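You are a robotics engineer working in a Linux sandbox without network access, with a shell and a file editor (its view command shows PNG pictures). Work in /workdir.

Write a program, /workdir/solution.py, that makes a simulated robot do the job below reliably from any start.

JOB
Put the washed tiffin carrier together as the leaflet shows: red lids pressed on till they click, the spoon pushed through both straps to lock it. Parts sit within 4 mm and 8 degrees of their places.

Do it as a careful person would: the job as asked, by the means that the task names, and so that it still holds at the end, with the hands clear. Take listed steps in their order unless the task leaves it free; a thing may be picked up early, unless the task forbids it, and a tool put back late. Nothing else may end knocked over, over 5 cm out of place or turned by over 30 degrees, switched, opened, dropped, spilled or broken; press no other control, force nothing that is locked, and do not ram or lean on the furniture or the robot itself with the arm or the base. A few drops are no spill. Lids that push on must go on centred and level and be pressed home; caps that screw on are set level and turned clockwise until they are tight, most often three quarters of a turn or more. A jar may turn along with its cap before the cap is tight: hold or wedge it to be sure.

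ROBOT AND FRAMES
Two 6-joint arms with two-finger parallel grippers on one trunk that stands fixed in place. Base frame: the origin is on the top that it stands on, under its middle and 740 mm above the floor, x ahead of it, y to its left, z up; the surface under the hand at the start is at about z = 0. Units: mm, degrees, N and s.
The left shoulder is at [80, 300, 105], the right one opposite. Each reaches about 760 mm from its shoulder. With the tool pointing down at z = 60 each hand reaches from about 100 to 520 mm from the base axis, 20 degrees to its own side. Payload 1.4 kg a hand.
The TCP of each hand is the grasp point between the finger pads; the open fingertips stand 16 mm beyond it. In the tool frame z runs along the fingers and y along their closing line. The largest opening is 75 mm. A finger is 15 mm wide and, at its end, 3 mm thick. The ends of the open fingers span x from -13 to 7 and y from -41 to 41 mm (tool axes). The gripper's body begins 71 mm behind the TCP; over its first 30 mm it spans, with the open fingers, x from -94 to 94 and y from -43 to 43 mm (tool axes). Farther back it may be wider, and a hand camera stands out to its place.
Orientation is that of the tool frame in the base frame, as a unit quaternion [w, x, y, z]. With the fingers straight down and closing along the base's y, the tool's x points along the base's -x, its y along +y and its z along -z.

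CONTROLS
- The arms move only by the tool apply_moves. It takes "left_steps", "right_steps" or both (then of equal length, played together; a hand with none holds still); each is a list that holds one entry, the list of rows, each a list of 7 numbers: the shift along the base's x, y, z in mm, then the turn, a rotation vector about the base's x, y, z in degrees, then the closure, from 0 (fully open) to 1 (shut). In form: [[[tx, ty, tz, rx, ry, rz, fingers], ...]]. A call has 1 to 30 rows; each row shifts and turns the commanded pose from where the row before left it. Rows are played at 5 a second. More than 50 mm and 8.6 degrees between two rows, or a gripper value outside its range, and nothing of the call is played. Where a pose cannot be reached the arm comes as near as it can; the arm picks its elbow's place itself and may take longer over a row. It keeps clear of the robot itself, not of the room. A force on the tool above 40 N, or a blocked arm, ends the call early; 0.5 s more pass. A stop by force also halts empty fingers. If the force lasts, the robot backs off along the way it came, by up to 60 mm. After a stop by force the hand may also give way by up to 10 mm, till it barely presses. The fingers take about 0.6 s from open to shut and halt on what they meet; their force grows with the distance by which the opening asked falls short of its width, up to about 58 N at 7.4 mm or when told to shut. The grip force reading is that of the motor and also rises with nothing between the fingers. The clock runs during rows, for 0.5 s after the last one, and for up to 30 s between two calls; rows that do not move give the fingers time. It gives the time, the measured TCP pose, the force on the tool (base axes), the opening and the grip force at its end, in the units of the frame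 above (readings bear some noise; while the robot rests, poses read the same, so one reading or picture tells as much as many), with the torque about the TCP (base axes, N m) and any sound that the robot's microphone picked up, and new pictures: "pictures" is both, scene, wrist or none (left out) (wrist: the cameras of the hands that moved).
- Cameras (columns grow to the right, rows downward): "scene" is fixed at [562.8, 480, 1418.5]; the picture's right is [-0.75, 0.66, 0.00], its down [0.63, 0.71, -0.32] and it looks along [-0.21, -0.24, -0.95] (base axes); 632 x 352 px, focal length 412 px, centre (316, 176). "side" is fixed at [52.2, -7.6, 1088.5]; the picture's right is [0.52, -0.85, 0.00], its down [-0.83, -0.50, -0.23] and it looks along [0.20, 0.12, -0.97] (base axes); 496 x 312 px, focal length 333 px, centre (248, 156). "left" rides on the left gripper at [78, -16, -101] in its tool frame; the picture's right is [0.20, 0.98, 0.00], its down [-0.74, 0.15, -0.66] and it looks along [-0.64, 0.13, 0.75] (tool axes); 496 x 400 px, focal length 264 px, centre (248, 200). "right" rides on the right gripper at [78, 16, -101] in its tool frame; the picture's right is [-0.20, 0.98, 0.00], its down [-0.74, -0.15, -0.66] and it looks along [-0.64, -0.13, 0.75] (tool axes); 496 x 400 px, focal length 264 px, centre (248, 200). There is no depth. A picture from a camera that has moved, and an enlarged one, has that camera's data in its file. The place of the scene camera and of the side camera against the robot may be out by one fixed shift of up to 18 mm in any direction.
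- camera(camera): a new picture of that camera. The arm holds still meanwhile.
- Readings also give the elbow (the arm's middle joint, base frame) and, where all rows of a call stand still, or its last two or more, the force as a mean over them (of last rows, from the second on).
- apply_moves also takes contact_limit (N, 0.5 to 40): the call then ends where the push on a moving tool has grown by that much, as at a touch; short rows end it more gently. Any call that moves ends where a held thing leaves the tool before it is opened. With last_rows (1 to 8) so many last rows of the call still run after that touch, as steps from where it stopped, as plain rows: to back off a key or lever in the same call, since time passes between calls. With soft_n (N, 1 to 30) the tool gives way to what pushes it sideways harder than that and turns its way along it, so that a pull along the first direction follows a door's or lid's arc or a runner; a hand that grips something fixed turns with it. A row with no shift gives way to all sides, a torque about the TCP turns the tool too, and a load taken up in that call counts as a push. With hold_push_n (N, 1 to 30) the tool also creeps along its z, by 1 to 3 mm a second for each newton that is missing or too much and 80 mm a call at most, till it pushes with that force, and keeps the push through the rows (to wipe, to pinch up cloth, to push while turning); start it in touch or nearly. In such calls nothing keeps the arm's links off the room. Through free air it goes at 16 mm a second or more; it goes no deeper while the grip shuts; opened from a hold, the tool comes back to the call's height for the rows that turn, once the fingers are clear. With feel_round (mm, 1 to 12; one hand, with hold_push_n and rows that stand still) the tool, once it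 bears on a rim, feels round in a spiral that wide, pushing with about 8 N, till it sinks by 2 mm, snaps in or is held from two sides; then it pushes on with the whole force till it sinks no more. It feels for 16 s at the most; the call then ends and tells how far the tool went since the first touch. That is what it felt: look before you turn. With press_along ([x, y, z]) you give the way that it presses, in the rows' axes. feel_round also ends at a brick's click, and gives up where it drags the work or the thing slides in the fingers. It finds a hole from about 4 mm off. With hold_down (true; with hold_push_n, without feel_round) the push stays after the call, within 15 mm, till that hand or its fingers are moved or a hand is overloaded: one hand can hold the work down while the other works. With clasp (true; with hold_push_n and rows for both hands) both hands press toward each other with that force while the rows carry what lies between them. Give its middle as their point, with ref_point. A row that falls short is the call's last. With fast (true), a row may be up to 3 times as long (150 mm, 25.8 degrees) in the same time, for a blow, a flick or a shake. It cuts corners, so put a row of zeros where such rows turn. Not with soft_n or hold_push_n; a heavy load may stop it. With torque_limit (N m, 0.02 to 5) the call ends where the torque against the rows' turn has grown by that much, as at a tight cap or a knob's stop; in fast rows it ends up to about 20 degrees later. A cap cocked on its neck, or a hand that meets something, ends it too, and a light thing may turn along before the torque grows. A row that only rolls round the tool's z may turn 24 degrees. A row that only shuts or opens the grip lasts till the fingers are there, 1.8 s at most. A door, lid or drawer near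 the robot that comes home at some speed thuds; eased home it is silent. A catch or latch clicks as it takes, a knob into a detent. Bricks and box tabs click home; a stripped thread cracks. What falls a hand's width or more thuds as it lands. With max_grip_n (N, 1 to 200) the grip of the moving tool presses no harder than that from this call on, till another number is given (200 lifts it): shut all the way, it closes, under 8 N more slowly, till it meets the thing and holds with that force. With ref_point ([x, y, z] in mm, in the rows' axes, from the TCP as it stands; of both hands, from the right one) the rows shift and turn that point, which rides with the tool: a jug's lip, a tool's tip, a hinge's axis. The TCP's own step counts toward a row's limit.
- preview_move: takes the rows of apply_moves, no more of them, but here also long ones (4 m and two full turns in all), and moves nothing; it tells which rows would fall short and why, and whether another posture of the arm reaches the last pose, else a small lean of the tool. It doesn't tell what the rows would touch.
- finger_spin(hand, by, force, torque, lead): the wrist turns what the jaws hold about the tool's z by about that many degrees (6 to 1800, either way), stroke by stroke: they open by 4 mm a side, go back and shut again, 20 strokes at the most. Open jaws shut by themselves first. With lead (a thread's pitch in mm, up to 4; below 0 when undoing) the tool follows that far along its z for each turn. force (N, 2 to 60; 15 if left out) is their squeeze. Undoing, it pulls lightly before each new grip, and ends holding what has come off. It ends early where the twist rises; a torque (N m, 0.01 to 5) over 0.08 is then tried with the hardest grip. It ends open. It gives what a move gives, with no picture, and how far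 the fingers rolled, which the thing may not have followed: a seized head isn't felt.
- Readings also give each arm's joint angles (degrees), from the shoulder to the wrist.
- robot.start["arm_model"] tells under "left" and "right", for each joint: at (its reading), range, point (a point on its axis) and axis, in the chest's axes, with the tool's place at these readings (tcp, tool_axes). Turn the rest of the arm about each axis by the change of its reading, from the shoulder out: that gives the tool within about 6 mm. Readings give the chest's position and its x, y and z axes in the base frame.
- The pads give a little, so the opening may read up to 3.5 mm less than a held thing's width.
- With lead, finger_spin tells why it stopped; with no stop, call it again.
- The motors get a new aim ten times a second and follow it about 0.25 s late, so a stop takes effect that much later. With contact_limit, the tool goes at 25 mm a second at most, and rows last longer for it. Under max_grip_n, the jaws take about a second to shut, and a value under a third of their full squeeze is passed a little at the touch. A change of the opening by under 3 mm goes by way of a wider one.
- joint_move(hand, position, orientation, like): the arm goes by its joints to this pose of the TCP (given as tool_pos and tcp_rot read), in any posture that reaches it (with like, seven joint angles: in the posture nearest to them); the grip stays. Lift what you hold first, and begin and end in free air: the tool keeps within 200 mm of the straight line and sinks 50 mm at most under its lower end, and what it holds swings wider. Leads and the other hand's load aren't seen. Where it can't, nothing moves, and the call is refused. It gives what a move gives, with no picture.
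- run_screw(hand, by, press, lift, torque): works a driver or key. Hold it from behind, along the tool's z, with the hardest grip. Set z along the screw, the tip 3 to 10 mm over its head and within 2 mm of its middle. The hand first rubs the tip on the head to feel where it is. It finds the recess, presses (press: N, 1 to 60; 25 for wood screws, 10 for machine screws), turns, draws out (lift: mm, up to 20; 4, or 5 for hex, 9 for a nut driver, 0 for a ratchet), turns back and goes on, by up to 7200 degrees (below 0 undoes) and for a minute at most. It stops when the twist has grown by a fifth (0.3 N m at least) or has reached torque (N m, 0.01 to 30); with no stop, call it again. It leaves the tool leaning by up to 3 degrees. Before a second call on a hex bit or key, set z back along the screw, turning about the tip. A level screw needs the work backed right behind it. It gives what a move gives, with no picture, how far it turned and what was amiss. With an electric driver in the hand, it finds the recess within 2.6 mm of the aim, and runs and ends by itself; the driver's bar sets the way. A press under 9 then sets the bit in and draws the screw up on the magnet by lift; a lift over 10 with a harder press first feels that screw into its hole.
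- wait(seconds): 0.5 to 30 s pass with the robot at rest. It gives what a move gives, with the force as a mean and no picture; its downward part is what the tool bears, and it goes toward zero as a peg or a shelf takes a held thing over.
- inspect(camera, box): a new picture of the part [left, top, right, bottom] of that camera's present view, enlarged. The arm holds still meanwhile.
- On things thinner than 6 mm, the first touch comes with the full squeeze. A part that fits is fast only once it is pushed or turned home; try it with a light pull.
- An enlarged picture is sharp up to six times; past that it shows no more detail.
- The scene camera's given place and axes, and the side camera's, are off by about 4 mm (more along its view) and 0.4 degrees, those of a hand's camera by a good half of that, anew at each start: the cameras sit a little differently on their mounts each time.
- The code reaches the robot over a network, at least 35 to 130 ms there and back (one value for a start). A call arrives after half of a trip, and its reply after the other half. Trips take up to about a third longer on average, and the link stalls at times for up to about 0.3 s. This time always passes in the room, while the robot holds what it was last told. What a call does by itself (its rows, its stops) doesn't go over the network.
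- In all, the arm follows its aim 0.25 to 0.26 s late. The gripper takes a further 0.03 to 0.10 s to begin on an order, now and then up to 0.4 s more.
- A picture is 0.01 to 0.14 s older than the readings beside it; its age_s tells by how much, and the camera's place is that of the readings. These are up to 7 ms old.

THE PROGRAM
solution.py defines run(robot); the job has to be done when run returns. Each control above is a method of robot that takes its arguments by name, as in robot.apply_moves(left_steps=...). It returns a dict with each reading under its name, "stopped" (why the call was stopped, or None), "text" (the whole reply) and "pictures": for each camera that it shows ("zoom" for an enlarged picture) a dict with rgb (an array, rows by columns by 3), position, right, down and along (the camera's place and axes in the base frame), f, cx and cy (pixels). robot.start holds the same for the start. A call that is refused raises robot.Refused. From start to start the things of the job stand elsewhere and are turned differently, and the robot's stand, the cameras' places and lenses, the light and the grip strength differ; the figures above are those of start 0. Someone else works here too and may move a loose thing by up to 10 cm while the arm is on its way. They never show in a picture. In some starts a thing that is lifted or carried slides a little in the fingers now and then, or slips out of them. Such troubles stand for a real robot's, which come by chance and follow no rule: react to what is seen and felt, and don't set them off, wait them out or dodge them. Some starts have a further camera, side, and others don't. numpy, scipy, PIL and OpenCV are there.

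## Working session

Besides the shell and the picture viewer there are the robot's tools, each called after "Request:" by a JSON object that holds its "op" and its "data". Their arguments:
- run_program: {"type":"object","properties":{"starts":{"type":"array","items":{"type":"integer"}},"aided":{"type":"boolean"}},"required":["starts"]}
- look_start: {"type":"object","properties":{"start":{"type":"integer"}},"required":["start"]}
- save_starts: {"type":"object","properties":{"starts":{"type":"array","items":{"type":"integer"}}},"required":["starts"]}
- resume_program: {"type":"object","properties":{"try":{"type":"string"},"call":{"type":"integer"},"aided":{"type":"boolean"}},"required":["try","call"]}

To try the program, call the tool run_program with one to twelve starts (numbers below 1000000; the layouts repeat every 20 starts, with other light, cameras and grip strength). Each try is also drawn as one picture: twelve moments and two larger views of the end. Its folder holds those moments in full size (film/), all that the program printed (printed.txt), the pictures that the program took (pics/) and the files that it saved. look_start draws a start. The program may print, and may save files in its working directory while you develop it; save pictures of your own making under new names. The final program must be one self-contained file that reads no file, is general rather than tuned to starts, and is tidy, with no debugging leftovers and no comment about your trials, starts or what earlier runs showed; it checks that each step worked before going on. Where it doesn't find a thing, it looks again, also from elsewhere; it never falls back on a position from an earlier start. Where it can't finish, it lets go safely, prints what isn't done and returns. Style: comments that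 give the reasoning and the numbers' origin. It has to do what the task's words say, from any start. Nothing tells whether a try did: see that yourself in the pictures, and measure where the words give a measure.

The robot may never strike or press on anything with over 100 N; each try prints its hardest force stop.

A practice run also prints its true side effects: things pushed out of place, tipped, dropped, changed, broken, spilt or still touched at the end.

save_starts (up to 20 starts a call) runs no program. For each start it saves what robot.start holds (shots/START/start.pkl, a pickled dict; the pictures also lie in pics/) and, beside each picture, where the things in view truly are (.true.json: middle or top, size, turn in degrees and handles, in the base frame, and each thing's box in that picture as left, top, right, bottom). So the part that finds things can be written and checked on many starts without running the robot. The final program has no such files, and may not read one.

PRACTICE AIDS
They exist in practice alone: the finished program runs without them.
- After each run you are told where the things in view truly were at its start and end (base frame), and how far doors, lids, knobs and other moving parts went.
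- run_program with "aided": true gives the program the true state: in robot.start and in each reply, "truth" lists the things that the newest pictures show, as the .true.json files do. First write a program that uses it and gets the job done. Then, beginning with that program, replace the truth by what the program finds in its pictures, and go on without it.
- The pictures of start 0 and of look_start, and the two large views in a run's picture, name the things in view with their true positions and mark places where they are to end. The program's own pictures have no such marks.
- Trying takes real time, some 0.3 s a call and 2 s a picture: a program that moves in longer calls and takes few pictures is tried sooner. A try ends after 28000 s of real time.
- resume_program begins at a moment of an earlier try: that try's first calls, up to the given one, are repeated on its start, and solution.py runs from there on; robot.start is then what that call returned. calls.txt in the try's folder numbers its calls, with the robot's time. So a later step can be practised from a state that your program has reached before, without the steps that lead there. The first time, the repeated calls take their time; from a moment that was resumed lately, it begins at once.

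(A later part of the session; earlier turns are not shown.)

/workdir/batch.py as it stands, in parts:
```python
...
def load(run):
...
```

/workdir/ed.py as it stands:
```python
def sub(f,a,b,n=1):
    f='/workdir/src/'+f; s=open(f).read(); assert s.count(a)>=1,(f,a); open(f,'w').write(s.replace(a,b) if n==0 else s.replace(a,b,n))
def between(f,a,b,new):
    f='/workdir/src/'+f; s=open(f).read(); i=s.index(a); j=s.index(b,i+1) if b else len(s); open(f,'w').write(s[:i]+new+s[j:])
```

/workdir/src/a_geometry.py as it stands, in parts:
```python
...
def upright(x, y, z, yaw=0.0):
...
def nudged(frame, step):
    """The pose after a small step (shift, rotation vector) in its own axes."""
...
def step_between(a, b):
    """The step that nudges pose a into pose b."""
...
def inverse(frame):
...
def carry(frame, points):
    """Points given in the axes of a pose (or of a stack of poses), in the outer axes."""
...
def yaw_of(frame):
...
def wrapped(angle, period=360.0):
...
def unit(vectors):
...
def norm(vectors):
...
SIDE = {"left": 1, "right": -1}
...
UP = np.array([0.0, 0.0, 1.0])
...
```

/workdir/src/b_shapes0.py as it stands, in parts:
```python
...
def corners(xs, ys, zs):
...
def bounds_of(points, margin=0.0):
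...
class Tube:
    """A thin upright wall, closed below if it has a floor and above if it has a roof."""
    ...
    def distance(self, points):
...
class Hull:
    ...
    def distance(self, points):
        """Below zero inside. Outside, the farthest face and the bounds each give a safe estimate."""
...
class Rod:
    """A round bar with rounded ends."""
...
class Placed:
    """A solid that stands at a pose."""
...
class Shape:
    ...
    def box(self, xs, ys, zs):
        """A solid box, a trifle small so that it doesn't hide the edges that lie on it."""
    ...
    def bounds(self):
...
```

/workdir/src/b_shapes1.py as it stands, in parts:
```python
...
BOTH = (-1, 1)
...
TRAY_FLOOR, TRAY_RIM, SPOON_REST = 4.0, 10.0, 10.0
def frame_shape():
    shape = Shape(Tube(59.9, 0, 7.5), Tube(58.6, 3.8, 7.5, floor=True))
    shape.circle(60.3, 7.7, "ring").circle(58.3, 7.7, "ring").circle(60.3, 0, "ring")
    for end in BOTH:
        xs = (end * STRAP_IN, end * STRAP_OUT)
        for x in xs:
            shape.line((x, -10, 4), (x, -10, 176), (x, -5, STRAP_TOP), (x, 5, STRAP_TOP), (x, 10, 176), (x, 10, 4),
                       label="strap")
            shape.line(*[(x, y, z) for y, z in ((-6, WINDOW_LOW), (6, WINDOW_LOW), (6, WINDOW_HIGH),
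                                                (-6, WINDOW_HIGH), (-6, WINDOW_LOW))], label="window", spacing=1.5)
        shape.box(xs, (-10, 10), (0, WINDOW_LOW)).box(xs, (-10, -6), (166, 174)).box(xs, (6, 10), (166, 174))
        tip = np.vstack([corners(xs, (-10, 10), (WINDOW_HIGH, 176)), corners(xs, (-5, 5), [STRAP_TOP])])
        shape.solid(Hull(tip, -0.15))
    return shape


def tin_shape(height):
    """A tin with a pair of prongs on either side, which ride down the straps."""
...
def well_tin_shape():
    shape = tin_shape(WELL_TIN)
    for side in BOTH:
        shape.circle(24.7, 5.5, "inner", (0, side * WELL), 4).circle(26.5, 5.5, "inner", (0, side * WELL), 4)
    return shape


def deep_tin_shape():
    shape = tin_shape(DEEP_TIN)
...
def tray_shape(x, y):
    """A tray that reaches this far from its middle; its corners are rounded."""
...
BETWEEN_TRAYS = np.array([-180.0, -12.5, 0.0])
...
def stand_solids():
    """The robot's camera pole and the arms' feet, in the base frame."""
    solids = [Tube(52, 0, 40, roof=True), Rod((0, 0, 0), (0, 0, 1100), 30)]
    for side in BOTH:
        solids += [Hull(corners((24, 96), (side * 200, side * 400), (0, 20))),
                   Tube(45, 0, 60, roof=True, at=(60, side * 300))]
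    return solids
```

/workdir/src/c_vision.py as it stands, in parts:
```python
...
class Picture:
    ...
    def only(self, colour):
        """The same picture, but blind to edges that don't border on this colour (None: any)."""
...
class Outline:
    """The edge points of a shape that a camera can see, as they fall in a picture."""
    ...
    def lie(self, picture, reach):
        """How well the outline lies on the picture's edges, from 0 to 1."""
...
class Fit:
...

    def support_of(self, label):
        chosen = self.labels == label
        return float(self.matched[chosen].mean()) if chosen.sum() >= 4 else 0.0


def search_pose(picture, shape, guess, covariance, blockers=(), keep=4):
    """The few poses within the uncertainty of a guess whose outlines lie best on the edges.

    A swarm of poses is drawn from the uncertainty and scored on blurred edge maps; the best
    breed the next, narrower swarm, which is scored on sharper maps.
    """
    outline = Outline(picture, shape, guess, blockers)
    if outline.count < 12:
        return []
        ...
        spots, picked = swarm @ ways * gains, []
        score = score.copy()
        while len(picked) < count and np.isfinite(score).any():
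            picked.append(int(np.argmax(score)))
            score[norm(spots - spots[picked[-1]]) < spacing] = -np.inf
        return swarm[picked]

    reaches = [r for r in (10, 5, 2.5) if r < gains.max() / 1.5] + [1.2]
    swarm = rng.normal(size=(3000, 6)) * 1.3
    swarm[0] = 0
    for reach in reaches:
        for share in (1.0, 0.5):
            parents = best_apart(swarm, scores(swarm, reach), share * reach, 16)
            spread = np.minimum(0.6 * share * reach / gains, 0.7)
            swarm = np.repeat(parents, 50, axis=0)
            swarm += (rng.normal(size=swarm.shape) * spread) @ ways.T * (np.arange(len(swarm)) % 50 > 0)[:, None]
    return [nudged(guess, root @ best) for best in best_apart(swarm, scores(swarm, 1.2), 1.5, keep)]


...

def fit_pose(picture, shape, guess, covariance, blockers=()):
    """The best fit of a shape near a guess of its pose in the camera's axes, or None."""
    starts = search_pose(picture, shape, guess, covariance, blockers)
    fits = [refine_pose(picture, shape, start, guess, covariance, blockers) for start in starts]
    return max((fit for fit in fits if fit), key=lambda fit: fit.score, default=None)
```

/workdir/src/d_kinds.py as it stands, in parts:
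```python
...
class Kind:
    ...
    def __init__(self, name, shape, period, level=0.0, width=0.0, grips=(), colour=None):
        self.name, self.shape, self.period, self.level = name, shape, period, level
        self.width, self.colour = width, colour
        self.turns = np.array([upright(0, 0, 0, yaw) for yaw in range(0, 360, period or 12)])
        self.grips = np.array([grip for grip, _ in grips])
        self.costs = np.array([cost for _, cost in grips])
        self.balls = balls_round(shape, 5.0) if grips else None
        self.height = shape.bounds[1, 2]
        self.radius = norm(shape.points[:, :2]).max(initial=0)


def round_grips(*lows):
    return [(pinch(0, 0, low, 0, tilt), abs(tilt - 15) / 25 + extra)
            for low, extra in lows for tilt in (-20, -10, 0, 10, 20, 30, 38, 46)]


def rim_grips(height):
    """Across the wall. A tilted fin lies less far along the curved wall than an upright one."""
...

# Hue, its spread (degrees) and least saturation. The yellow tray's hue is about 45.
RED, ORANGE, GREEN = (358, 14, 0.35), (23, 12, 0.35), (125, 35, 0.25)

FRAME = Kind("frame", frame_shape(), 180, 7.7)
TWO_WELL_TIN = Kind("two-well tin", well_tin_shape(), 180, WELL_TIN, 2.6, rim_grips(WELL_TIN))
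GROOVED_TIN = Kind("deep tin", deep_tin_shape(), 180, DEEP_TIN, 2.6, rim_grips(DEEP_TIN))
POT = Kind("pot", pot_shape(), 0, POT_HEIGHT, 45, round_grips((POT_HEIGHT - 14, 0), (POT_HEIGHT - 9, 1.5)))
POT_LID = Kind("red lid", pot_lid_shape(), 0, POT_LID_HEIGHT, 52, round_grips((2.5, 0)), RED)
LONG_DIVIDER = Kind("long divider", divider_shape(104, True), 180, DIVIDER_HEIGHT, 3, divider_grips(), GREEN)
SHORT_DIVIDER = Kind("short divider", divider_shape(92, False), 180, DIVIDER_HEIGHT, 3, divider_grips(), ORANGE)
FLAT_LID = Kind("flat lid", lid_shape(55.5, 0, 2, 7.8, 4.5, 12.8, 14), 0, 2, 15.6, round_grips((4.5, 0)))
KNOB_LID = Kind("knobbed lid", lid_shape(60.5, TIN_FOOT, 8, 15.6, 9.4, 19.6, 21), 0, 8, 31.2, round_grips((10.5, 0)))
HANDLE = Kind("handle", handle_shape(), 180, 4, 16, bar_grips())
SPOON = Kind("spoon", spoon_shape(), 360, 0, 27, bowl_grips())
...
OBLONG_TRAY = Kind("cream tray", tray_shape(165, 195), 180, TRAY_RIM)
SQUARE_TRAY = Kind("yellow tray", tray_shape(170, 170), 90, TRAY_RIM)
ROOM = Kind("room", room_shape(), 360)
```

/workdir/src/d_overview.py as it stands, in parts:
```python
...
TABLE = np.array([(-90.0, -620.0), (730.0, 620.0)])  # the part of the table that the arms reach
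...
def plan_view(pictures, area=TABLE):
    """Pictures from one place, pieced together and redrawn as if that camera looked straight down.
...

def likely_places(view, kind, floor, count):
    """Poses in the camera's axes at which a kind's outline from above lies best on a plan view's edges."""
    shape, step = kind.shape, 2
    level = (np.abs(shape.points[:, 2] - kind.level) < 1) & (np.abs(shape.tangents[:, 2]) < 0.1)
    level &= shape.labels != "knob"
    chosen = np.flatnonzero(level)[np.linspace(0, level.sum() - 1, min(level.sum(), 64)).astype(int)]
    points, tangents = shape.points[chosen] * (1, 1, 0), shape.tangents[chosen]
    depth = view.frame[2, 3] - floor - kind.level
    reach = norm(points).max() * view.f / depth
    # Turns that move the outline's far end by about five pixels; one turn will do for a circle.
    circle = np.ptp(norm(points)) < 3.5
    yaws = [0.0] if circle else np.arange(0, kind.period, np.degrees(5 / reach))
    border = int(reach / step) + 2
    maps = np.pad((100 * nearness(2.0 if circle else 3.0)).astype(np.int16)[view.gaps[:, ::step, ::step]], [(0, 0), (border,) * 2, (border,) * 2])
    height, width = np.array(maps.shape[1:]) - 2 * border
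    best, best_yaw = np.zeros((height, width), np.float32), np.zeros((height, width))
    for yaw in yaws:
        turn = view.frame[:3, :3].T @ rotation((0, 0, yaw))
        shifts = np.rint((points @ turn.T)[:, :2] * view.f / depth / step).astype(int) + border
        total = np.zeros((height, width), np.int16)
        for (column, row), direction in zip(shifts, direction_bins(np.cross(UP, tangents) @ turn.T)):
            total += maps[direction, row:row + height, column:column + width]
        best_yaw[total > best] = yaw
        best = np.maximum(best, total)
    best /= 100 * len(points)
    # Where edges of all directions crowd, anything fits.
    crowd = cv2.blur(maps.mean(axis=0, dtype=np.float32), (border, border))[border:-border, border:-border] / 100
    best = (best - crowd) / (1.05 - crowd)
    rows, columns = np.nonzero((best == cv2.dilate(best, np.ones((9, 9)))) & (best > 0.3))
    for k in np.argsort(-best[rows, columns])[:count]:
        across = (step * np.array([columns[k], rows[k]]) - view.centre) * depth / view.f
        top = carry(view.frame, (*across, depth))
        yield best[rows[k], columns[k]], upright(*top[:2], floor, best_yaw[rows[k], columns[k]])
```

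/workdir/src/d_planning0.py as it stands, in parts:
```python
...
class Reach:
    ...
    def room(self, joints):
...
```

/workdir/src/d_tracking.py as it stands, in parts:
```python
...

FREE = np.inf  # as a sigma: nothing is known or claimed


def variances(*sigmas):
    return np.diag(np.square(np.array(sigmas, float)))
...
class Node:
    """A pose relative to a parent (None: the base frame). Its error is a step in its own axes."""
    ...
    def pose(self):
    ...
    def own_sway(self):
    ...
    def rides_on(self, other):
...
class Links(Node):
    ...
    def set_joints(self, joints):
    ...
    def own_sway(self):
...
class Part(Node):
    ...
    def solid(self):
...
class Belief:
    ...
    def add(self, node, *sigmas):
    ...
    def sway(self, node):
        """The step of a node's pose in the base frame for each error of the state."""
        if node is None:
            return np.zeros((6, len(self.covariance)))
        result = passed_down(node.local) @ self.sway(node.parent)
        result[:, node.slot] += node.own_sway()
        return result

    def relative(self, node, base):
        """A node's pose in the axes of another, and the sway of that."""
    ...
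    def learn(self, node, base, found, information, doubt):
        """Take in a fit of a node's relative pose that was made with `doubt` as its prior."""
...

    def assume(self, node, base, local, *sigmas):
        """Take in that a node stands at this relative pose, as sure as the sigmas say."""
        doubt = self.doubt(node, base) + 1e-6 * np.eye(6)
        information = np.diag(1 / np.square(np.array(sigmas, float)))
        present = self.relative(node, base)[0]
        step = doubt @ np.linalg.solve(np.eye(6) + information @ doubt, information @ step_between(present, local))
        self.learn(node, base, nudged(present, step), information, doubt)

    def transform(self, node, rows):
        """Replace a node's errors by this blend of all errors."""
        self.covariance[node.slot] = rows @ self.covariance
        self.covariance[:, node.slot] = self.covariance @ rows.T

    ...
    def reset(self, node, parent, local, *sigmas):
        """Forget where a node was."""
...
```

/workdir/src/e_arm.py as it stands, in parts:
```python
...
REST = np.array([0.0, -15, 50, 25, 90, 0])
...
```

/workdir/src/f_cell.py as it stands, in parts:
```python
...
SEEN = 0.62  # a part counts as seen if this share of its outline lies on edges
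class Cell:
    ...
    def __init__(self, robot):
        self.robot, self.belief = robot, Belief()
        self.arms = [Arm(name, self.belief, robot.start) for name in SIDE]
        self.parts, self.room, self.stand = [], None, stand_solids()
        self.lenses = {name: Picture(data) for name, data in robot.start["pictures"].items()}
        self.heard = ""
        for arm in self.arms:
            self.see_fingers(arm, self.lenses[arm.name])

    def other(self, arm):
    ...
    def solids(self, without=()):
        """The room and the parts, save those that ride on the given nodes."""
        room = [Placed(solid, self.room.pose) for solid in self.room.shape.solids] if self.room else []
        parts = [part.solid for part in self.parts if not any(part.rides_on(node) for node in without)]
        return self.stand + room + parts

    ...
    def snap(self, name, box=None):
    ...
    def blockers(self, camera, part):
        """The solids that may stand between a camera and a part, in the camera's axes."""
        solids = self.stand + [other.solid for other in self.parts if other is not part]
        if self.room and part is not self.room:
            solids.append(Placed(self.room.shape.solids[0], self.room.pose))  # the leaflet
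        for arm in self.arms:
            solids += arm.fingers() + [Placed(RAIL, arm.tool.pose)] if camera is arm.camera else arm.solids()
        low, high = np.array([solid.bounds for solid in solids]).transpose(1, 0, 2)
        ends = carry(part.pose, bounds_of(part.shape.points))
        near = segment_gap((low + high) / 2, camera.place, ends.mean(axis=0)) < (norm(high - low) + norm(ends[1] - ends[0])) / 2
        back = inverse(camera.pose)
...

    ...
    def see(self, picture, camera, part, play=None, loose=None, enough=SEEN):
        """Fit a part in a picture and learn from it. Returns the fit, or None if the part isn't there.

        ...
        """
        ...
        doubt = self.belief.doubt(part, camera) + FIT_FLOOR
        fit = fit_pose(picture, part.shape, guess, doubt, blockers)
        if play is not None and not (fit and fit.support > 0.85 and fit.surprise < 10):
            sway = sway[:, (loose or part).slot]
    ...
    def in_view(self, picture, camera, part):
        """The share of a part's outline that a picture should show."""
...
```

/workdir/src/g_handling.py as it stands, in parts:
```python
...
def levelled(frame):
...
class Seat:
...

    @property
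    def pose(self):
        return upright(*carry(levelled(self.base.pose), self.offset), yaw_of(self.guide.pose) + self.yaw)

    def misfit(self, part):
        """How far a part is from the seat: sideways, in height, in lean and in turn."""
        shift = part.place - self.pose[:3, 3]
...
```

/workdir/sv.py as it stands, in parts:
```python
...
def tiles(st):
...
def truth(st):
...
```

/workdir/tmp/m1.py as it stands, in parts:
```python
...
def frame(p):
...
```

```bash
cd /workdir && git mv 2>/dev/null; mv src/g_handling.py src/h_handling.py && python3 - <<'EOF'
from ed import *
between('d_overview.py','    level = (np.abs(shape.points','    points, tangents = shape','''    level = (np.abs(shape.points[:, 2] - kind.level) < 1) & (np.abs(shape.tangents[:, 2]) < 0.1)
    # Each feature gets as many points, however short its edges are.
    features = [np.flatnonzero(level & (shape.labels == label)) for label in np.unique(shape.labels[level])]
    chosen = np.concatenate([f[np.linspace(0, len(f) - 1, 60 // len(features)).astype(int)] for f in features])
''')
sub('d_overview.py','''yield best[rows[k], columns[k]], upright''','''yield upright''')
sub('d_tracking.py','''        result[:, node.slot] += node.own_sway()
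''','''        if node.slot:
            result[:, node.slot] += node.own_sway()
''')
sub('c_vision.py','''    def support_of(self, label):
        chosen = self.labels == label
        return float(self.matched[chosen].mean()) if chosen.sum() >= 4 else 0.0
''','''    @property
    def likeness(self):
        """Like the support, but a small feature (a knob, a prong) counts nearly as much as a long edge."""
        _, feature, counts = np.unique(self.labels, return_inverse=True, return_counts=True)
        return float(np.average(self.matched, weights=np.minimum(counts, 20)[feature] / counts[feature]))
''')
sub('f_cell.py','if camera is arm.camera else','if camera.rides_on(arm.camera) else')
sub('f_cell.py','''        fit = fit_pose(picture, part.shape, guess, doubt, blockers)
        if play''','''        picture = picture.only(part.kind.colour)
        fit = fit_pose(picture, part.shape, guess, doubt, blockers)
        if play''')
sub('f_cell.py',"self.parts, self.room, self.stand = [], None, stand_solids()","self.parts, self.trays, self.room, self.stand = [], [], None, stand_solids()")
sub('f_cell.py','''        room = [Placed(solid, self.room.pose) for solid in self.room.shape.solids] if self.room else []''',
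'''        room = [Placed(solid, thing.pose) for thing in [self.room, *self.trays] if thing for solid in thing.shape.solids]''')
sub('f_cell.py','''        ends = carry(part.pose, bounds_of(part.shape.points))
''','''        ends = carry(part.pose, bounds_of(part.shape.points))
''')
EOF
cat > src/g_finding.py <<'EOF'

LIKE = 0.6  # a find must show this much likeness to its kind
# Outward turns of an arm, times its bearings (upright, stretched up, folded), in which it may wait for a survey.
STANDBY = np.array([(-out, *bearing) for out in (0, 45, 90, -30)
                    for bearing in (REST[1:], (-10, 50, -30, 90, 90), (-10, 50, -30, 90, -90), (-32, 100, 62, 90, 0))])


class Finding(Cell):
    """The cell with its ways to find things of which it doesn't know where they are."""

    def __init__(self, robot):
        super().__init__(robot)
        # The fixed cameras may be out by a shift of up to 18 mm, and by 4 mm and 0.4 degrees more.
        self.posts = {name: self.belief.add(Node(None, lens.frame), 11, 11, 12, 0.4, 0.4, 0.4)
                      for name, lens in self.lenses.items() if name not in SIDE}

    def floor_at(self, spots):
        """The level of the table or tray at these spots, and how far they are from a tray's rim."""
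        inside = np.max([(tray.shape.bounds[1, :2] - np.abs(carry(inverse(tray.pose), spots)[..., :2])).min(axis=-1)
                         for tray in self.trays], axis=0)
        return TRAY_FLOOR * (inside > 0), np.abs(inside - 2) - 2

    def overlook(self, camera, pictures, area):
        """The plan view from a camera, and a node for the axes of that view."""
        for picture in pictures:
            picture.frame = camera.pose
        view = plan_view(pictures, area)
        return view, Node(camera, inverse(camera.pose) @ view.frame)

    def scan(self, name, spots):
        """A fixed camera's plan view of these spots, from pictures enlarged to nearly a pixel a millimetre."""
        lens, camera = self.snap(name), self.posts[name]
        seen, size = carry(inverse(camera.pose), spots), np.array([lens.width, lens.height])
        pixels, pictures = lens.pixels(seen), [lens]
        pixels = pixels[lens.inside(pixels, 0)]
        if len(pixels):
            tile = size * np.clip(lens.f / np.median(seen[:, 2]) / 0.9, 1 / 6, 1)
            low, high = bounds_of(pixels, 8)
            counts = np.ceil((high - low) / tile / 0.95).astype(int)
            for step in np.ndindex(*counts):
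                share = np.where(counts > 1, step / np.maximum(counts - 1, 1), 0.5)
                corner = np.clip(low + (high - low - tile) * share, 0, size - tile)
                if ((pixels > corner) & (pixels < corner + tile)).all(axis=1).mean() > 0.006:
                    pictures.append(self.snap(name, [*corner, *(corner + tile)]))
        return self.overlook(camera, pictures, bounds_of(spots[:, :2], 20))

    def judge(self, view, camera, kind, place):
        """Fit a thing of this kind near a place. Returns its likeness and its pose in the camera's axes."""
        part, back = Part(kind, None, place), inverse(view.frame)
        blockers = self.blockers(camera, part)
        if kind.period == 180 and kind.shape.labels[0] in ("ring", "rim") and not kind.colour and self.room:
            # The outline from above was a circle, which tells nothing of the turn.
            part.local = max((place @ upright(0, 0, 0, yaw) for yaw in range(0, 180, 6)),
                             key=lambda turned: Outline(view, kind.shape, back @ turned).lie(view, 2.5))
        if self.in_view(view, camera, part) < 0.5:
            return 0.0, None
        height = 1.5 if self.room and kind is not SPOON else 6 if self.room else 14
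        fit = fit_pose(view, kind.shape, back @ part.pose, variances(3, 3, height, 0.4, 0.4, 3 if kind.period else 0.1), blockers, 600)
        return (fit.likeness, fit.in_camera) if fit else (0.0, None)

    def detect(self, view, camera, kinds, wrong=()):
        """The best finds of these kinds (each as often as it is listed), as kinds and poses in the camera's axes.

        Two things can't stand in one place, so the better of two such finds rules the other out.
        """
        def clash(kind, place, others):
            points = carry(place, kind.shape.points[::4] * (0.8, 0.8, 0) + (0, 0, kind.level))
            return any(inside_outline(other, points, at) or inside_outline(kind, at[None, :3, 3], place) for other, at in others)

        finds = []
        standing = [(part.kind, part.pose) for part in self.parts if part.parent is None and part.kind.radius]
        for kind in dict.fromkeys(kinds):
            own, tried = view.only(kind.colour), 0
            for place in likely_places(own, kind, TRAY_FLOOR / 2 + (kind is SPOON) * SPOON_REST, 40):
                if self.room:
                    place[2, 3] += self.floor_at(place[:3, 3])[0] - TRAY_FLOOR / 2
                    if self.room.solid.distance(carry(place, [30 * UP]))[0] < 10 or clash(kind, place, standing):
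                        continue
                likeness, in_camera = self.judge(own, camera, kind, place)
                say("   cand", kind.name, place[:3, 3].round(), round(yaw_of(place)), round(likeness, 2))
                if likeness > LIKE:
                    finds.append((likeness, kind, in_camera))
                tried += in_camera is not None
                if tried > kinds.count(kind) + 5:
                    break
        wanted, taken, result = list(kinds), [], []
        for _, kind, in_camera in sorted(finds, key=lambda find: -find[0]):
            if kind in wanted and not clash(kind, view.frame @ in_camera, taken):
                wanted.remove(kind)
                taken.append((kind, view.frame @ in_camera))
                result.append((kind, in_camera))
        return result
EOF
cat >> src/d_overview.py <<'EOF'


def inside_outline(kind, points, place):
    """Whether any of the points lies within the ground that a thing at this place covers."""
    local = carry(inverse(place), points)[:, :2]
    low, high = kind.shape.bounds[:, :2]
    return bool((((local > low) & (local < high)).all(axis=1) & (norm(local) < (high[1] if high[1] < 70 and high[1] > 20 else 1e3))).any())
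EOF
python3 - <<'EOF'
from ed import *
sub('c_vision.py','def search_pose(picture, shape, guess, covariance, blockers=(), keep=4):','def search_pose(picture, shape, guess, covariance, blockers, size):')
sub('c_vision.py','swarm = rng.normal(size=(3000, 6)) * 1.3','swarm = rng.normal(size=(size, 6)) * 1.3')
sub('c_vision.py','share * reach, 16)','share * reach, size // 180)')
sub('c_vision.py','1.5, keep)]','1.5, 1 + size // 1000)]')
sub('c_vision.py','def fit_pose(picture, shape, guess, covariance, blockers=()):','def fit_pose(picture, shape, guess, covariance, blockers=(), size=3000):')
sub('c_vision.py','search_pose(picture, shape, guess, covariance, blockers)\n','search_pose(picture, shape, guess, covariance, blockers, size)\n')
EOF
cat > tmp/m.py <<'EOF'
import sys; sys.path.insert(0,'/workdir')
from sv import *
for _f in sorted(glob.glob('/workdir/src/[e-g]_*.py')): exec(compile(open(_f).read(),_f,'exec'))
CANDS=[]
def say(*a): CANDS.append(a)
class Fake:
    def __init__(s,st): s.start=pickle.load(open(f'shots/{st}/start.pkl','rb'))
for st in map(int,sys.argv[1:]):
    cell=Finding(Fake(st)); tr=truth(st); t=time.time()
    for arm in cell.arms: arm.links.set_joints(REST)
    view,eye=cell.overlook(cell.posts['scene'],tiles(st),TABLE)
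    CANDS.clear(); r=cell.detect(view,eye,[OBLONG_TRAY,SQUARE_TRAY])
    for kind,T in r:
        p=cell.belief.add(Part(kind,None,levelled(view.frame@T) if 0 else upright(*(view.frame@T)[:2,3],0,yaw_of(view.frame@T))),100,100,.1,.02,.02,20); cell.trays.append(p)
        cell.belief.assume(p,eye,T,2,2,FREE,FREE,FREE,1); f=cell.see(view,eye,p,enough=.4)
    mid=np.mean([t_.place for t_ in cell.trays],0); cell.room=cell.belief.add(Part(ROOM,None,upright(*(mid-BETWEEN_TRAYS))),15,15,.1,.02,.02,2)
    f=cell.see(view,eye,cell.room,enough=.4)
    print('start',st,[(t_.kind.name[0],t_.place[:2].round().tolist(),round(yaw_of(t_.pose),1)) for t_ in cell.trays],[c[4] for c in CANDS],'room',cell.room.place.round(),round(yaw_of(cell.room.pose),1),f and round(f.support,2),'cam',(cell.posts['scene'].place-cell.lenses['scene'].frame[:3,3]).round())
    view.frame=eye.pose
    CANDS.clear(); kinds=[FRAME,TWO_WELL_TIN,TWO_WELL_TIN,GROOVED_TIN,*[POT]*4,*[POT_LID]*4,LONG_DIVIDER,SHORT_DIVIDER,FLAT_LID,KNOB_LID,HANDLE,SPOON]
    r=cell.detect(view,eye,kinds)
    line=''
    for kind in dict.fromkeys(kinds):
        mine=[p for k,p,_ in tr if k is kind]
        got=[(view.frame@T) for k,T in r if k is kind]
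        line+=f' | {kind.name[:6]} '+' '.join(('*' if any(norm((p-c[2])[:2])<30 for p in mine) else '')+'%.0f'%(100*c[4]) for c in CANDS if c[1]==kind.name and c[4]>.45)
        for T in got:
            k,p,y=min([x for x in tr if x[0] is kind],key=lambda x:norm((x[1]-T[:3,3])[:2])); e=norm((p-T[:3,3])[:2]); dy=wrapped(y-yaw_of(T),kind.period) if kind.period else 0
            if (e>32 and kind is not POT_LID) or abs(dy)>4: line+=f' WRONG({e:.0f},{dy:.0f})'
        if len(got)<kinds.count(kind): line+=' MISSING'
    print(line,'%.1fs'%(time.time()-t))
EOF
python3 tmp/m.py 0 1 2 3 4 5 6 7 8 9 10
```

```text
start 0 [('c', [386.0, -146.0], np.float64(-0.2)), ('y', [388.0, 399.0], np.float64(-0.0))] [0.93, 0.75, 0.7, 0.57, 0.71, 0.66, 0.58, 0.92, 0.66, 0.62, 0.62, 0.57, 0.61, 0.42] room [571. 140.   0.] 0.1 0.8 cam [-5. -4. 21.]
 | frame *82 49 52 | two-we *79 73 *78 *76 MISSING | deep t 60 55 52 *70 | pot *89 *81 94 96 *81 *89 79 91 50 WRONG(483,0) WRONG(532,0) WRONG(334,0) | red li 98 *99 *99 91 | long d *77 | short  *89 | flat l *82 47 48 | knobbe *100 46 53 | handle *82 | spoon *87 57 62 54 52 53 4.9s
start 1 [('y', [370.0, 406.0], np.float64(0.2))] [0.0, 0.0, 0.0, 0.65, 0.0, 0.0, 0.0, 0.0, 0.0, 0.0, 0.0, 0.0, 0.0, 0.0, 0.0, 0.54, 0.69, 0.32, 0.0, 0.45, 0.0, 0.75, 0.48, 0.0, 0.6, 0.0, 0.8, 0.0, 0.52, 0.46, 0.53, 0.0, 0.0, 0.0, 0.0, 0.54, 0.0, 0.0, 0.0, 0.0, 0.0, 0.0, 0.71] room [549. 420.  -0.] -0.5 0.59 cam [ 0. -0.  0.]
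 | frame *82 46 | two-we *78 *77 49 | deep t *69 53 49 | pot *86 *82 60 51 72 72 72 WRONG(372,0) MISSING | red li *100 MISSING | long d  MISSING | short   MISSING | flat l 47 MISSING | knobbe 49 *90 47 49 53 | handle  MISSING | spoon 54 65 52 59 61 87 WRONG(374,0) 4.7s
start 2 [('c', [362.0, 450.0], np.float64(0.0)), ('y', [367.0, 85.0], np.float64(-0.0))] [0.0, 0.0, 0.0, 0.0, 0.65, 0.0, 0.0, 0.0, 0.0, 0.0, 0.0, 0.0, 0.0, 0.56, 0.56, 0.0, 0.81, 0.0, 0.0, 0.42, 0.46, 0.45, 0.0, 0.0, 0.8, 0.0, 0.48, 0.76, 0.0, 0.62, 0.0, 0.0, 0.0, 0.0, 0.52, 0.0, 0.0, 0.0, 0.44, 0.0, 0.74] room [558. 255.  -0.] -1.2 0.6 cam [-4.  9. -2.]
 | frame *78 52 48 | two-we *84 *80 46 | deep t *70 61 51 | pot *79 56 65 *84 60 *46 MISSING | red li *100 MISSING | long d  MISSING | short   MISSING | flat l 48 49 MISSING | knobbe 50 *92 53 46 48 | handle  MISSING | spoon 84 56 51 49 63 WRONG(336,0) 4.7s
start 3 [('y', [374.0, 428.0], np.float64(0.1)), ('c', [374.0, -116.0], np.float64(0.0))] [0.96, 0.74, 0.7, 0.9, 0.7, 0.53, 0.58, 0.93, 0.97, 0.76, 0.72, 0.56, 0.35, 0.57] room [558. 167.  -0.] -0.1 0.89 cam [-1.  3. 31.]
 | frame *75 53 60 47 46 | two-we *79 *46 MISSING | deep t *74 | pot *86 *89 98 *86 91 92 *91 92 *46 *53 WRONG(668,0) WRONG(470,0) WRONG(524,0) WRONG(617,0) | red li *99 *94 99 MISSING | long d *81 | short  *89 | flat l *87 55 | knobbe 48 *100 49 | handle *79 50 | spoon *87 57 53 62 57 4.8s
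start 4 [('y', [313.0, 264.0], np.float64(88.5)), ('c', [313.0, -281.0], np.float64(179.9))] [0.86, 0.85, 0.9, 0.72, 0.73, 0.52, 0.55, 0.9, 0.92, 0.79, 0.72, 0.62, 0.62, 0.59] room [506. -12.  -0.] 0.5 0.93 cam [-6.  7. 19.]
 | frame *68 | two-we 48 *80 50 *56 *82 MISSING | deep t 57 *71 | pot 82 51 86 *90 *86 78 73 *79 *46 WRONG(251,0) WRONG(398,0) | red li 99 *99 *99 99 | long d *84 *85 | short  *86 *86 | flat l *84 50 60 | knobbe 50 *99 49 49 61 | handle  MISSING | spoon *95 47 51 46 5.0s
start 5 [('c', [380.0, -129.0], np.float64(-0.1)), ('y', [388.0, 407.0], np.float64(-0.0))] [0.95, 0.69, 0.61, 0.72, 0.6, 0.57, 0.66, 0.89, 0.83, 0.77, 0.51, 0.7, 0.65, 0.53] room [561. 148.  -0.] 0.7 0.78 cam [-1. -1.  9.]
 | frame 63 *71 49 52 | two-we *84 62 46 *79 *80 MISSING | deep t 63 *75 51 | pot *88 99 95 96 *87 *83 *90 81 *90 *88 WRONG(413,0) WRONG(542,0) WRONG(565,0) | red li 100 100 *100 *99 | long d *76 | short  *84 47 | flat l *84 56 47 | knobbe *100 47 46 | handle *89 | spoon *95 64 58 59 55 53 57 4.9s
start 6 [('y', [373.0, -147.0], np.float64(90.1))] [0.95, 0.55, 0.52, 0.62, 0.55, 0.37, 0.55, 0.99, 0.49, 0.48, 0.6, 0.91, 0.5, 0.57] room [ 553. -135.   -0.] 0.0 None cam [-1. -0. 12.]
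 | frame *80 48 | two-we 47 57 *83 MISSING | deep t *74 47 | pot *97 *80 *81 82 70 72 60 48 71 WRONG(474,0) | red li 99 MISSING | long d *82 *83 | short  *85 *84 | flat l 50 53 46 MISSING | knobbe 50 70 61 MISSING | handle *84 | spoon 86 83 65 62 91 55 54 WRONG(380,1) 5.2s
start 7 [('c', [328.0, 287.0], np.float64(-0.1)), ('y', [325.0, -297.0], np.float64(90.0))] [0.0, 0.96, 0.85, 0.69, 0.68, 0.86, 0.67, 0.74, 0.95, 0.94, 0.6, 0.89, 0.55, 0.75, 0.78] room [516. -10.   0.] -0.4 0.96 cam [-10.   5.  -6.]
 | frame 48 MISSING | two-we *74 57 *76 MISSING | deep t 52 *67 57 | pot 83 72 *87 79 *80 *90 70 66 50 WRONG(272,0) | red li *99 97 96 MISSING | long d *82 *81 | short  *82 *82 | flat l 52 55 MISSING | knobbe *99 61 54 58 | handle  MISSING | spoon *84 57 52 51 57 63 51 5.5s
start 8 [('c', [382.0, -153.0], np.float64(-0.1)), ('y', [379.0, 405.0], np.float64(0.0))] [0.91, 0.73, 0.67, 0.58, 0.56, 0.6, 0.63, 0.75, 0.77, 0.72, 0.69, 0.64, 0.72, 0.77] room [577. 144.  -0.] -1.1 0.95 cam [-7. -2. 28.]
 | frame *73 | two-we *80 *80 54 | deep t 56 *76 55 | pot *84 *80 *83 *81 53 66 68 46 | red li *100 99 *100 97 | long d *87 *87 | short  *86 *87 | flat l *80 51 49 | knobbe *99 47 64 55 46 49 | handle *75 *63 | spoon *90 47 52 58 52 47 56 5.0s
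start 9 [('c', [330.0, -271.0], np.float64(0.5)), ('y', [329.0, 277.0], np.float64(0.4))] [0.96, 0.83, 0.77, 0.73, 0.72, 0.71, 0.62, 0.95, 0.84, 0.65, 0.59, 0.56, 0.51, 0.61] room [515.  12.   0.] 0.5 0.84 cam [-3. -1. 29.]
 | frame *50 53 48 54 MISSING | two-we 51 *87 MISSING | deep t 46 62 *73 58 | pot *96 *87 64 93 91 82 49 *77 *67 67 WRONG(377,0) WRONG(434,0) | red li *99 100 *100 MISSING | long d *76 | short  *88 | flat l *97 60 57 47 | knobbe *99 51 49 | handle *78 46 | spoon 49 56 51 51 47 47 MISSING 5.0s
start 10 [('y', [357.0, 80.0], np.float64(0.1)), ('c', [385.0, 415.0], np.float64(90.0))] [0.0, 0.0, 0.63, 0.0, 0.0, 0.0, 0.0, 0.0, 0.0, 0.51, 0.0, 0.0, 0.0, 0.0, 0.0, 0.36, 0.0, 0.0, 0.0, 0.0, 0.4, 0.0, 0.0, 0.59, 0.0, 0.5, 0.0, 0.47, 0.0, 0.0, 0.0, 0.58, 0.62, 0.0, 0.72, 0.37, 0.41, 0.0, 0.0, 0.0, 0.0, 0.0, 0.0, 0.0, 0.34, 0.0, 0.36] room [547. 245.  -0.] -1.0 0.61 cam [ 2.  5. -0.]
 | frame *71 | two-we 53 *73 *70 | deep t *63 | pot *84 *87 56 57 65 58 54 MISSING | red li 100 90 MISSING | long d  MISSING | short   MISSING | flat l 47 48 46 MISSING | knobbe 62 55 *92 49 47 | handle  MISSING | spoon 60 66 62 59 93 86 WRONG(98,180) 4.9s
```

```bash
cd /workdir && cat > tmp/m2.py <<'EOF'
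import sys; sys.path.insert(0,'/workdir')
from sv import *
ims=[]
for st in (0,1,3,4,6,7,8,9,10,5):
    v=plan_view(tiles(st)); p=[p for k,p,_ in truth(st) if k is FRAME][0]; c=v.pixels(carry(inverse(v.frame),[p[0],p[1],40])).astype(int)
    ims.append(cv2.resize(v.rgb[c[1]-110:c[1]+110,c[0]-110:c[0]+110,::-1],None,fx=1.4,fy=1.4,interpolation=cv2.INTER_CUBIC))
cv2.imwrite('tmp/a.png',np.vstack([np.hstack(ims[:5]),np.hstack(ims[5:])]))
EOF
rm -f tmp/a.png; python3 tmp/m2.py
```

```text
(no output)
```

View /workdir/tmp/a.png

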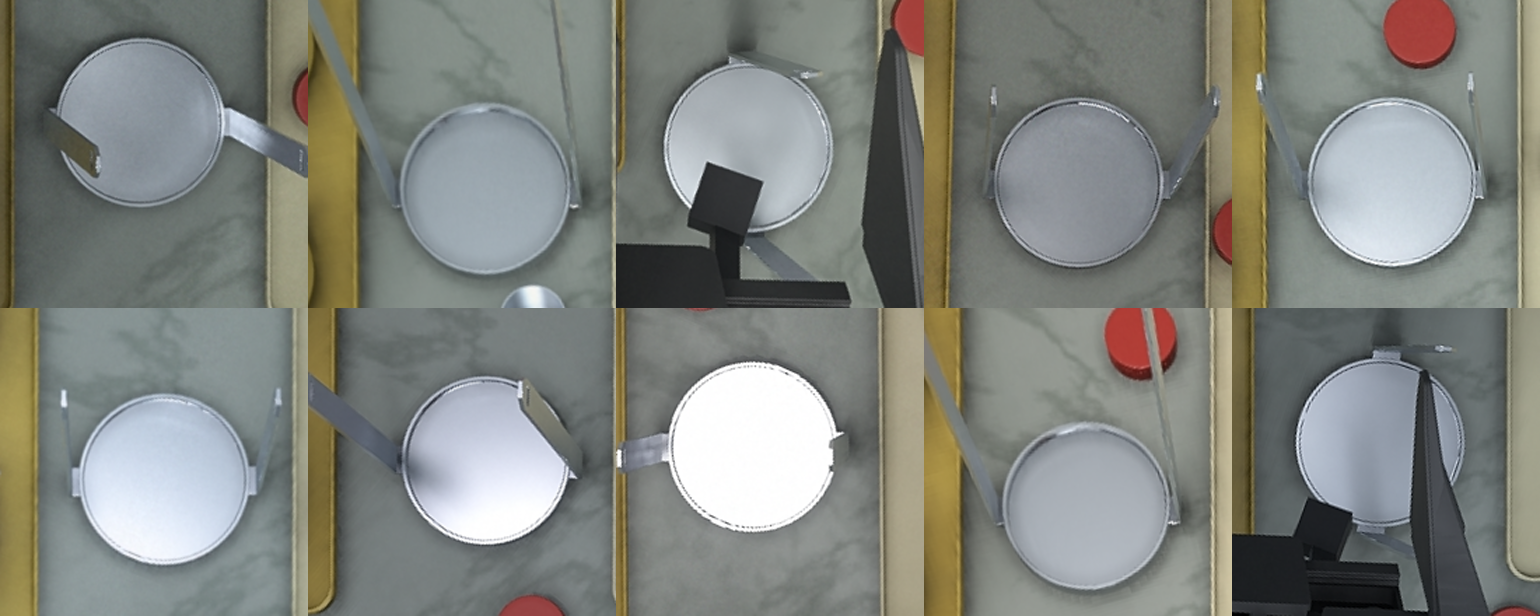

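```bash
cd /workdir && python3 - <<'EOF'
from ed import *
sub('b_shapes1.py','''    """The robot's camera pole and the arms' feet, in the base frame."""
    solids = [Tube(52, 0, 40, roof=True), Rod((0, 0, 0), (0, 0, 1100), 30)]''','''    """The robot's camera pole, which leans back, and the arms' feet, in the base frame."""
    solids = [Tube(52, 0, 40, roof=True), Rod((0, 0, 0), (0, 0, 100), 40), Rod((0, 0, 60), (-110, 0, 540), 28)]''')
between('b_shapes1.py','''    for side in BOTH:
        shape.line((side * x''','''    return shape


# The work''','''    for side in BOTH:
        for inward in (0, 4):
            shape.line(*corners([side * (x - inward)], (20 - y, y - 20), [TRAY_RIM]), label="rim", spacing=10)
            shape.line(*corners((20 - x, x - 20), [side * (y - inward)], [TRAY_RIM]), label="rim", spacing=10)
        shape.box((side * (x - 4), side * x), (-y, y), (0, TRAY_RIM)).box((-x, x), (side * (y - 4), side * y), (0, TRAY_RIM))
''')
sub('d_kinds.py','''# Hue, its spread (degrees) and least saturation. The yellow tray's hue is about 45.
RED, ORANGE, GREEN = (358, 14, 0.35), (23, 12, 0.35), (125, 35, 0.25)''','''# Hue, its spread (degrees) and least saturation.
RED, ORANGE, YELLOW, GREEN = (358, 14, 0.35), (23, 12, 0.35), (45, 12, 0.45), (125, 35, 0.25)''')
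sub('d_kinds.py','''tray_shape(170, 170), 90, TRAY_RIM)''','''tray_shape(170, 170), 90, TRAY_RIM, colour=YELLOW)''')
sub('d_kinds.py','''        self.radius = norm(shape.points[:, :2]).max(initial=0)
''','''        self.radius = norm(shape.points[:, :2]).max(initial=0)
        self.top = (np.abs(shape.points[:, 2] - level) < 1) & (np.abs(shape.tangents[:, 2]) < 0.1)
        self.circle = self.top.any() and np.ptp(norm(shape.points[self.top, :2])) < 3.5

    def covers(self, points):
        """Which of these points lie above or below the thing."""
        low, high = self.shape.bounds[:, :2]
        return norm(points[:, :2]) < high[1] if self.circle else ((points[:, :2] > low) & (points[:, :2] < high)).all(axis=1)
''')
between('d_overview.py','\n\ndef inside_outline',None,'''

def overlap(kind, place, other, at):
    """Whether two things would stand in each other."""
    return any(a.covers(carry(inverse(p) @ q, b.shape.points[b.top] * 0.8)).any() for a, p, b, q in ((kind, place, other, at), (other, at, kind, place)))
''')
between('d_overview.py','    level = (np.abs(shape','    chosen = np','''    # Each feature gets as many points, however short its edges are.
    features = [np.flatnonzero(kind.top & (shape.labels == label)) for label in np.unique(shape.labels[kind.top])]
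''')
sub('d_overview.py','''    circle = np.ptp(norm(points)) < 3.5
    yaws = [0.0] if circle else''','''    yaws = [0.0] if kind.circle else''')
sub('d_overview.py','2.0 if circle else','2.0 if kind.circle else')
between('d_tracking.py','    def assume','    def transform','''    def assume(self, node, base, local, information):
        """Take in that a node stands at this relative pose."""
        doubt = self.doubt(node, base) + 1e-6 * np.eye(6)
        present = self.relative(node, base)[0]
        step = doubt @ np.linalg.solve(np.eye(6) + information @ doubt, information @ step_between(present, local))
        self.learn(node, base, nudged(present, step), information, doubt)

''')
sub('d_tracking.py','''FREE = np.inf  # as a sigma: nothing is known or claimed


''','''
''')
between('g_finding.py','    def judge',None,'''    def judge(self, view, camera, kind, place):
        """Fit a thing of this kind near a place, if most of it would show."""
        part, back = Part(kind, None, place), inverse(view.frame)
        if self.in_view(view, camera, part) < 0.55:
            return None
        if kind.circle and kind.period:
            part.local = max((place @ upright(0, 0, 0, yaw) for yaw in range(0, kind.period, 6)),
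                             key=lambda turned: Outline(view, kind.shape, back @ turned).lie(view, 2.5))
        doubt = variances(2.5, 2.5, 3 if kind is SPOON else 1, 0.4, 0.4, 3 if kind.period else 0.1) + far_or_near(back @ part.pose)
        return fit_pose(view, kind.shape, back @ part.pose, doubt, self.blockers(camera, part), 600)

    def detect(self, view, camera, kinds):
        """The best finds of these kinds (each as often as it is listed), as kinds and fits.

        Two things can't stand in one place, so the better of two such finds rules the other out.
        """
        standing = [(part.kind, part.pose) for part in (self.parts if self.room else self.trays) if part.parent is None]
        finds = []
        for kind in dict.fromkeys(kinds):
            own, fits = view.only(kind.colour), []
            for place in likely_places(own, kind, TRAY_FLOOR / 2 + (kind is SPOON) * SPOON_REST):
                if self.room:
                    place[2, 3] += self.floor_at(place[:3, 3])[0] - TRAY_FLOOR / 2
                walled = self.room and self.room.solid.distance(carry(place, [30 * UP]))[0] < 10
                if len(fits) < kinds.count(kind) + 6 and not walled and not any(overlap(kind, place, *other) for other in standing):
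                    fits += filter(None, [self.judge(own, camera, kind, place)])
                    if fits: say("   cand", kind.name, (view.frame @ fits[-1].in_camera)[:3, 3].round(), round(fits[-1].support, 2), round(fits[-1].likeness, 2))
            finds += [(kind, fit) for fit in fits if fit.support > SEEN and fit.likeness > LIKE]
        wanted, result = list(kinds), []
        for kind, fit in sorted(finds, key=lambda find: -find[1].likeness):
            if kind in wanted and not any(overlap(kind, view.frame @ fit.in_camera, *other) for other in standing):
                wanted.remove(kind)
                standing.append((kind, view.frame @ fit.in_camera))
                result.append((kind, fit))
        return result

    def enter_find(self, part, camera, fit):
        """Believe a part to stand on the table where a fit has it."""
        place = camera.pose @ fit.in_camera
        floor = self.floor_at(place[:3, 3])[0] if self.room else 0.0
        on_rests = part.kind is SPOON
        self.belief.reset(part, None, upright(*place[:2, 3], floor + on_rests * SPOON_REST, yaw_of(place)),
                          100, 100, 5 if on_rests else 0.2, 0.1, 0.1, 30 if part.kind.period else 0.1)
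        # Such a small picture tells the direction well, but the distance hardly at all.
        noise = variances(1, 1, 1, 2, 2, 1) + 4 * far_or_near(fit.in_camera)
        self.belief.assume(part, camera, fit.in_camera, np.linalg.solve(np.eye(6) + fit.information @ noise, fit.information))

    def take_in(self, view, camera, missing):
        """Look for the missing parts in a plan view, and strike out those that are found."""
        for group in GROUPS:
            for kind, fit in self.detect(view, camera, [part.kind for part in missing if part.kind in group]):
                part = next(part for part in missing if part.kind is kind)
                self.enter_find(part, camera, fit)
                missing.remove(part)
                (self.parts if self.room else self.trays).append(part)
                view.frame = camera.pose
''')
sub('g_finding.py','LIKE = 0.6  # a find must show this much likeness to its kind\n','''LIKE = 0.45  # a find must show this much likeness to its kind
# Large things are looked for first: a tin's well looks much like a pot, and so does a red lid.
GROUPS = ((SQUARE_TRAY,), (OBLONG_TRAY,), (FRAME, TWO_WELL_TIN, GROOVED_TIN, FLAT_LID, KNOB_LID),
          (POT_LID, LONG_DIVIDER, SHORT_DIVIDER, HANDLE), (POT, SPOON))
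''')
sub('g_finding.py','''

class Finding''','''

def far_or_near(in_camera):
    """The doubt of a thing's pose along the line of sight, from a camera whose height is off by about 12 mm."""
    sight = np.append(unit(inverse(in_camera)[:3, 3]), [0, 0, 0])
    return 12 ** 2 * np.outer(sight, sight)


class Finding''')
sub('d_overview.py','def likely_places(view, kind, floor, count):','def likely_places(view, kind, floor):')
sub('d_overview.py','[:count]:','[:60]:')
sub('d_overview.py',"Poses in the camera's axes at which","Poses at which")
EOF
cat > tmp/m.py <<'EOF'
import sys; sys.path.insert(0,'/workdir')
from sv import *
for _f in sorted(glob.glob('/workdir/src/[e-g]_*.py')): exec(compile(open(_f).read(),_f,'exec'))
CANDS=[]
def say(*a):
    if not CANDS or str(a)!=str(CANDS[-1]): CANDS.append(a)
class Fake:
    def __init__(s,st): s.start=pickle.load(open(f'shots/{st}/start.pkl','rb'))
for st in map(int,sys.argv[1:]):
    cell=Finding(Fake(st)); tr=truth(st); t=time.time()
    new=lambda kinds:[cell.belief.add(Part(k,None,np.eye(4)),*[0]*6) for k in kinds]
    view,eye=cell.overlook(cell.posts['scene'],[cell.lenses['scene']]*2,TABLE)
    CANDS.clear(); miss=new([OBLONG_TRAY,SQUARE_TRAY]); cell.take_in(view,eye,miss)
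    mid=np.mean([t_.place for t_ in cell.trays],0); cell.room=cell.belief.add(Part(ROOM,None,upright(*(mid-BETWEEN_TRAYS))),15,15,.1,.02,.02,2)
    f=cell.see(view,eye,cell.room,enough=.4)
    print('start',st,[(t_.kind.name[0],t_.place[:2].round().tolist(),float(round(yaw_of(t_.pose),1))) for t_ in cell.trays],[c[4] for c in CANDS if c[4]>.6],'room',cell.room.place.round(),round(yaw_of(cell.room.pose),1),f and round(f.support,2),'cam',(cell.posts['scene'].place-cell.lenses['scene'].frame[:3,3]).round())
    for arm in cell.arms: arm.links.set_joints(REST)
    view,eye=cell.overlook(cell.posts['scene'],tiles(st),TABLE)
    CANDS.clear(); kinds=[FRAME,TWO_WELL_TIN,TWO_WELL_TIN,GROOVED_TIN,*[POT]*4,*[POT_LID]*4,LONG_DIVIDER,SHORT_DIVIDER,FLAT_LID,KNOB_LID,HANDLE,SPOON]
    miss=new(kinds); cell.take_in(view,eye,miss)
    line=''; errs=[]
    for kind in dict.fromkeys(kinds):
        mine=[p for k,p,_ in tr if k is kind]
        got=[p.pose for p in cell.parts if p.kind is kind]
        line+=f' | {kind.name[:6]} '+' '.join(('*' if any(norm((p-c[2])[:2])<36 for p in mine) else '')+'%.0f/%.0f'%(100*c[3],100*c[4]) for c in CANDS if c[1]==kind.name and (c[3]>.6 or any(norm((p-c[2])[:2])<36 for p in mine)))
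        for T in got:
            k,p,y=min([x for x in tr if x[0] is kind],key=lambda x:norm((x[1]-T[:3,3])[:2])); e=norm((p-T[:3,3])[:2]); dy=wrapped(y-yaw_of(T),kind.period) if kind.period else 0
            if (e>32 and kind is not POT_LID) or abs(dy)>4: line+=f' WRONG({e:.0f},{dy:.0f})'
            if e<32: errs.append(e)
        if len(got)<kinds.count(kind): line+=' MISSING'
    print(line,'%.1fs'%(time.time()-t),'err %.0f..%.0f'%(min(errs),max(errs)))
EOF
python3 tmp/m.py 0 1 2 3 4 5 6 7 8 9 10
```

```text
start 0 [('c', [388.0, 386.0], -180.0)] [0.65, 0.71] room [568. 398.  -0.] 0.0 None cam [0. 0. 4.]
 | frame *90/83 | two-we *79/77 *76/75 *75/73 | deep t *72/72 | pot *85/82 *90/84 70/72 *56/49 66/70 61/65 WRONG(109,0) WRONG(469,0) | red li *99/99 *99/99 MISSING | long d *89/89 *76/76 | short  *72/72 | flat l *91/83 66/49 69/49 67/45 | knobbe 67/55 *100/100 65/52 | handle  MISSING | spoon *92/91 82/56 81/53 64/44 76/60 69/49 69/55 5.4s err 17..23
start 1 [] [] room [nan nan nan] 0.0 None cam [0. 0. 0.]
numpy/_core/fromnumeric.py:3860: RuntimeWarning: Mean of empty slice.
  return _methods._mean(a, axis=axis, dtype=dtype,
numpy/_core/_methods.py:144: RuntimeWarning: invalid value encountered in scalar divide
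  ret = ret.dtype.type(ret / rcount)
Traceback (most recent call last):
  File "/workdir/tmp/m.py", line 20, in <module>
    miss=new(kinds); cell.take_in(view,eye,miss)
                     ~~~~~~~~~~~~^^^^^^^^^^^^^^^
  File "/workdir/src/g_finding.py", line 106, in take_in
    for kind, fit in self.detect(view, camera, [part.kind for part in missing if part.kind in group]):
                     ~~~~~~~~~~~^^^^^^^^^^^^^^^^^^^^^^^^^^^^^^^^^^^^^^^^^^^^^^^^^^^^^^^^^^^^^^^^^^^^^
  File "/workdir/src/g_finding.py", line 78, in detect
    place[2, 3] += self.floor_at(place[:3, 3])[0] - TRAY_FLOOR / 2
                   ~~~~~~~~~~~~~^^^^^^^^^^^^^^
  File "/workdir/src/g_finding.py", line 28, in floor_at
    inside = np.max([(tray.shape.bounds[1, :2] - np.abs(carry(inverse(tray.pose), spots)[..., :2])).min(axis=-1)
ValueError: zero-size array to reduction operation maximum which has no identity
```

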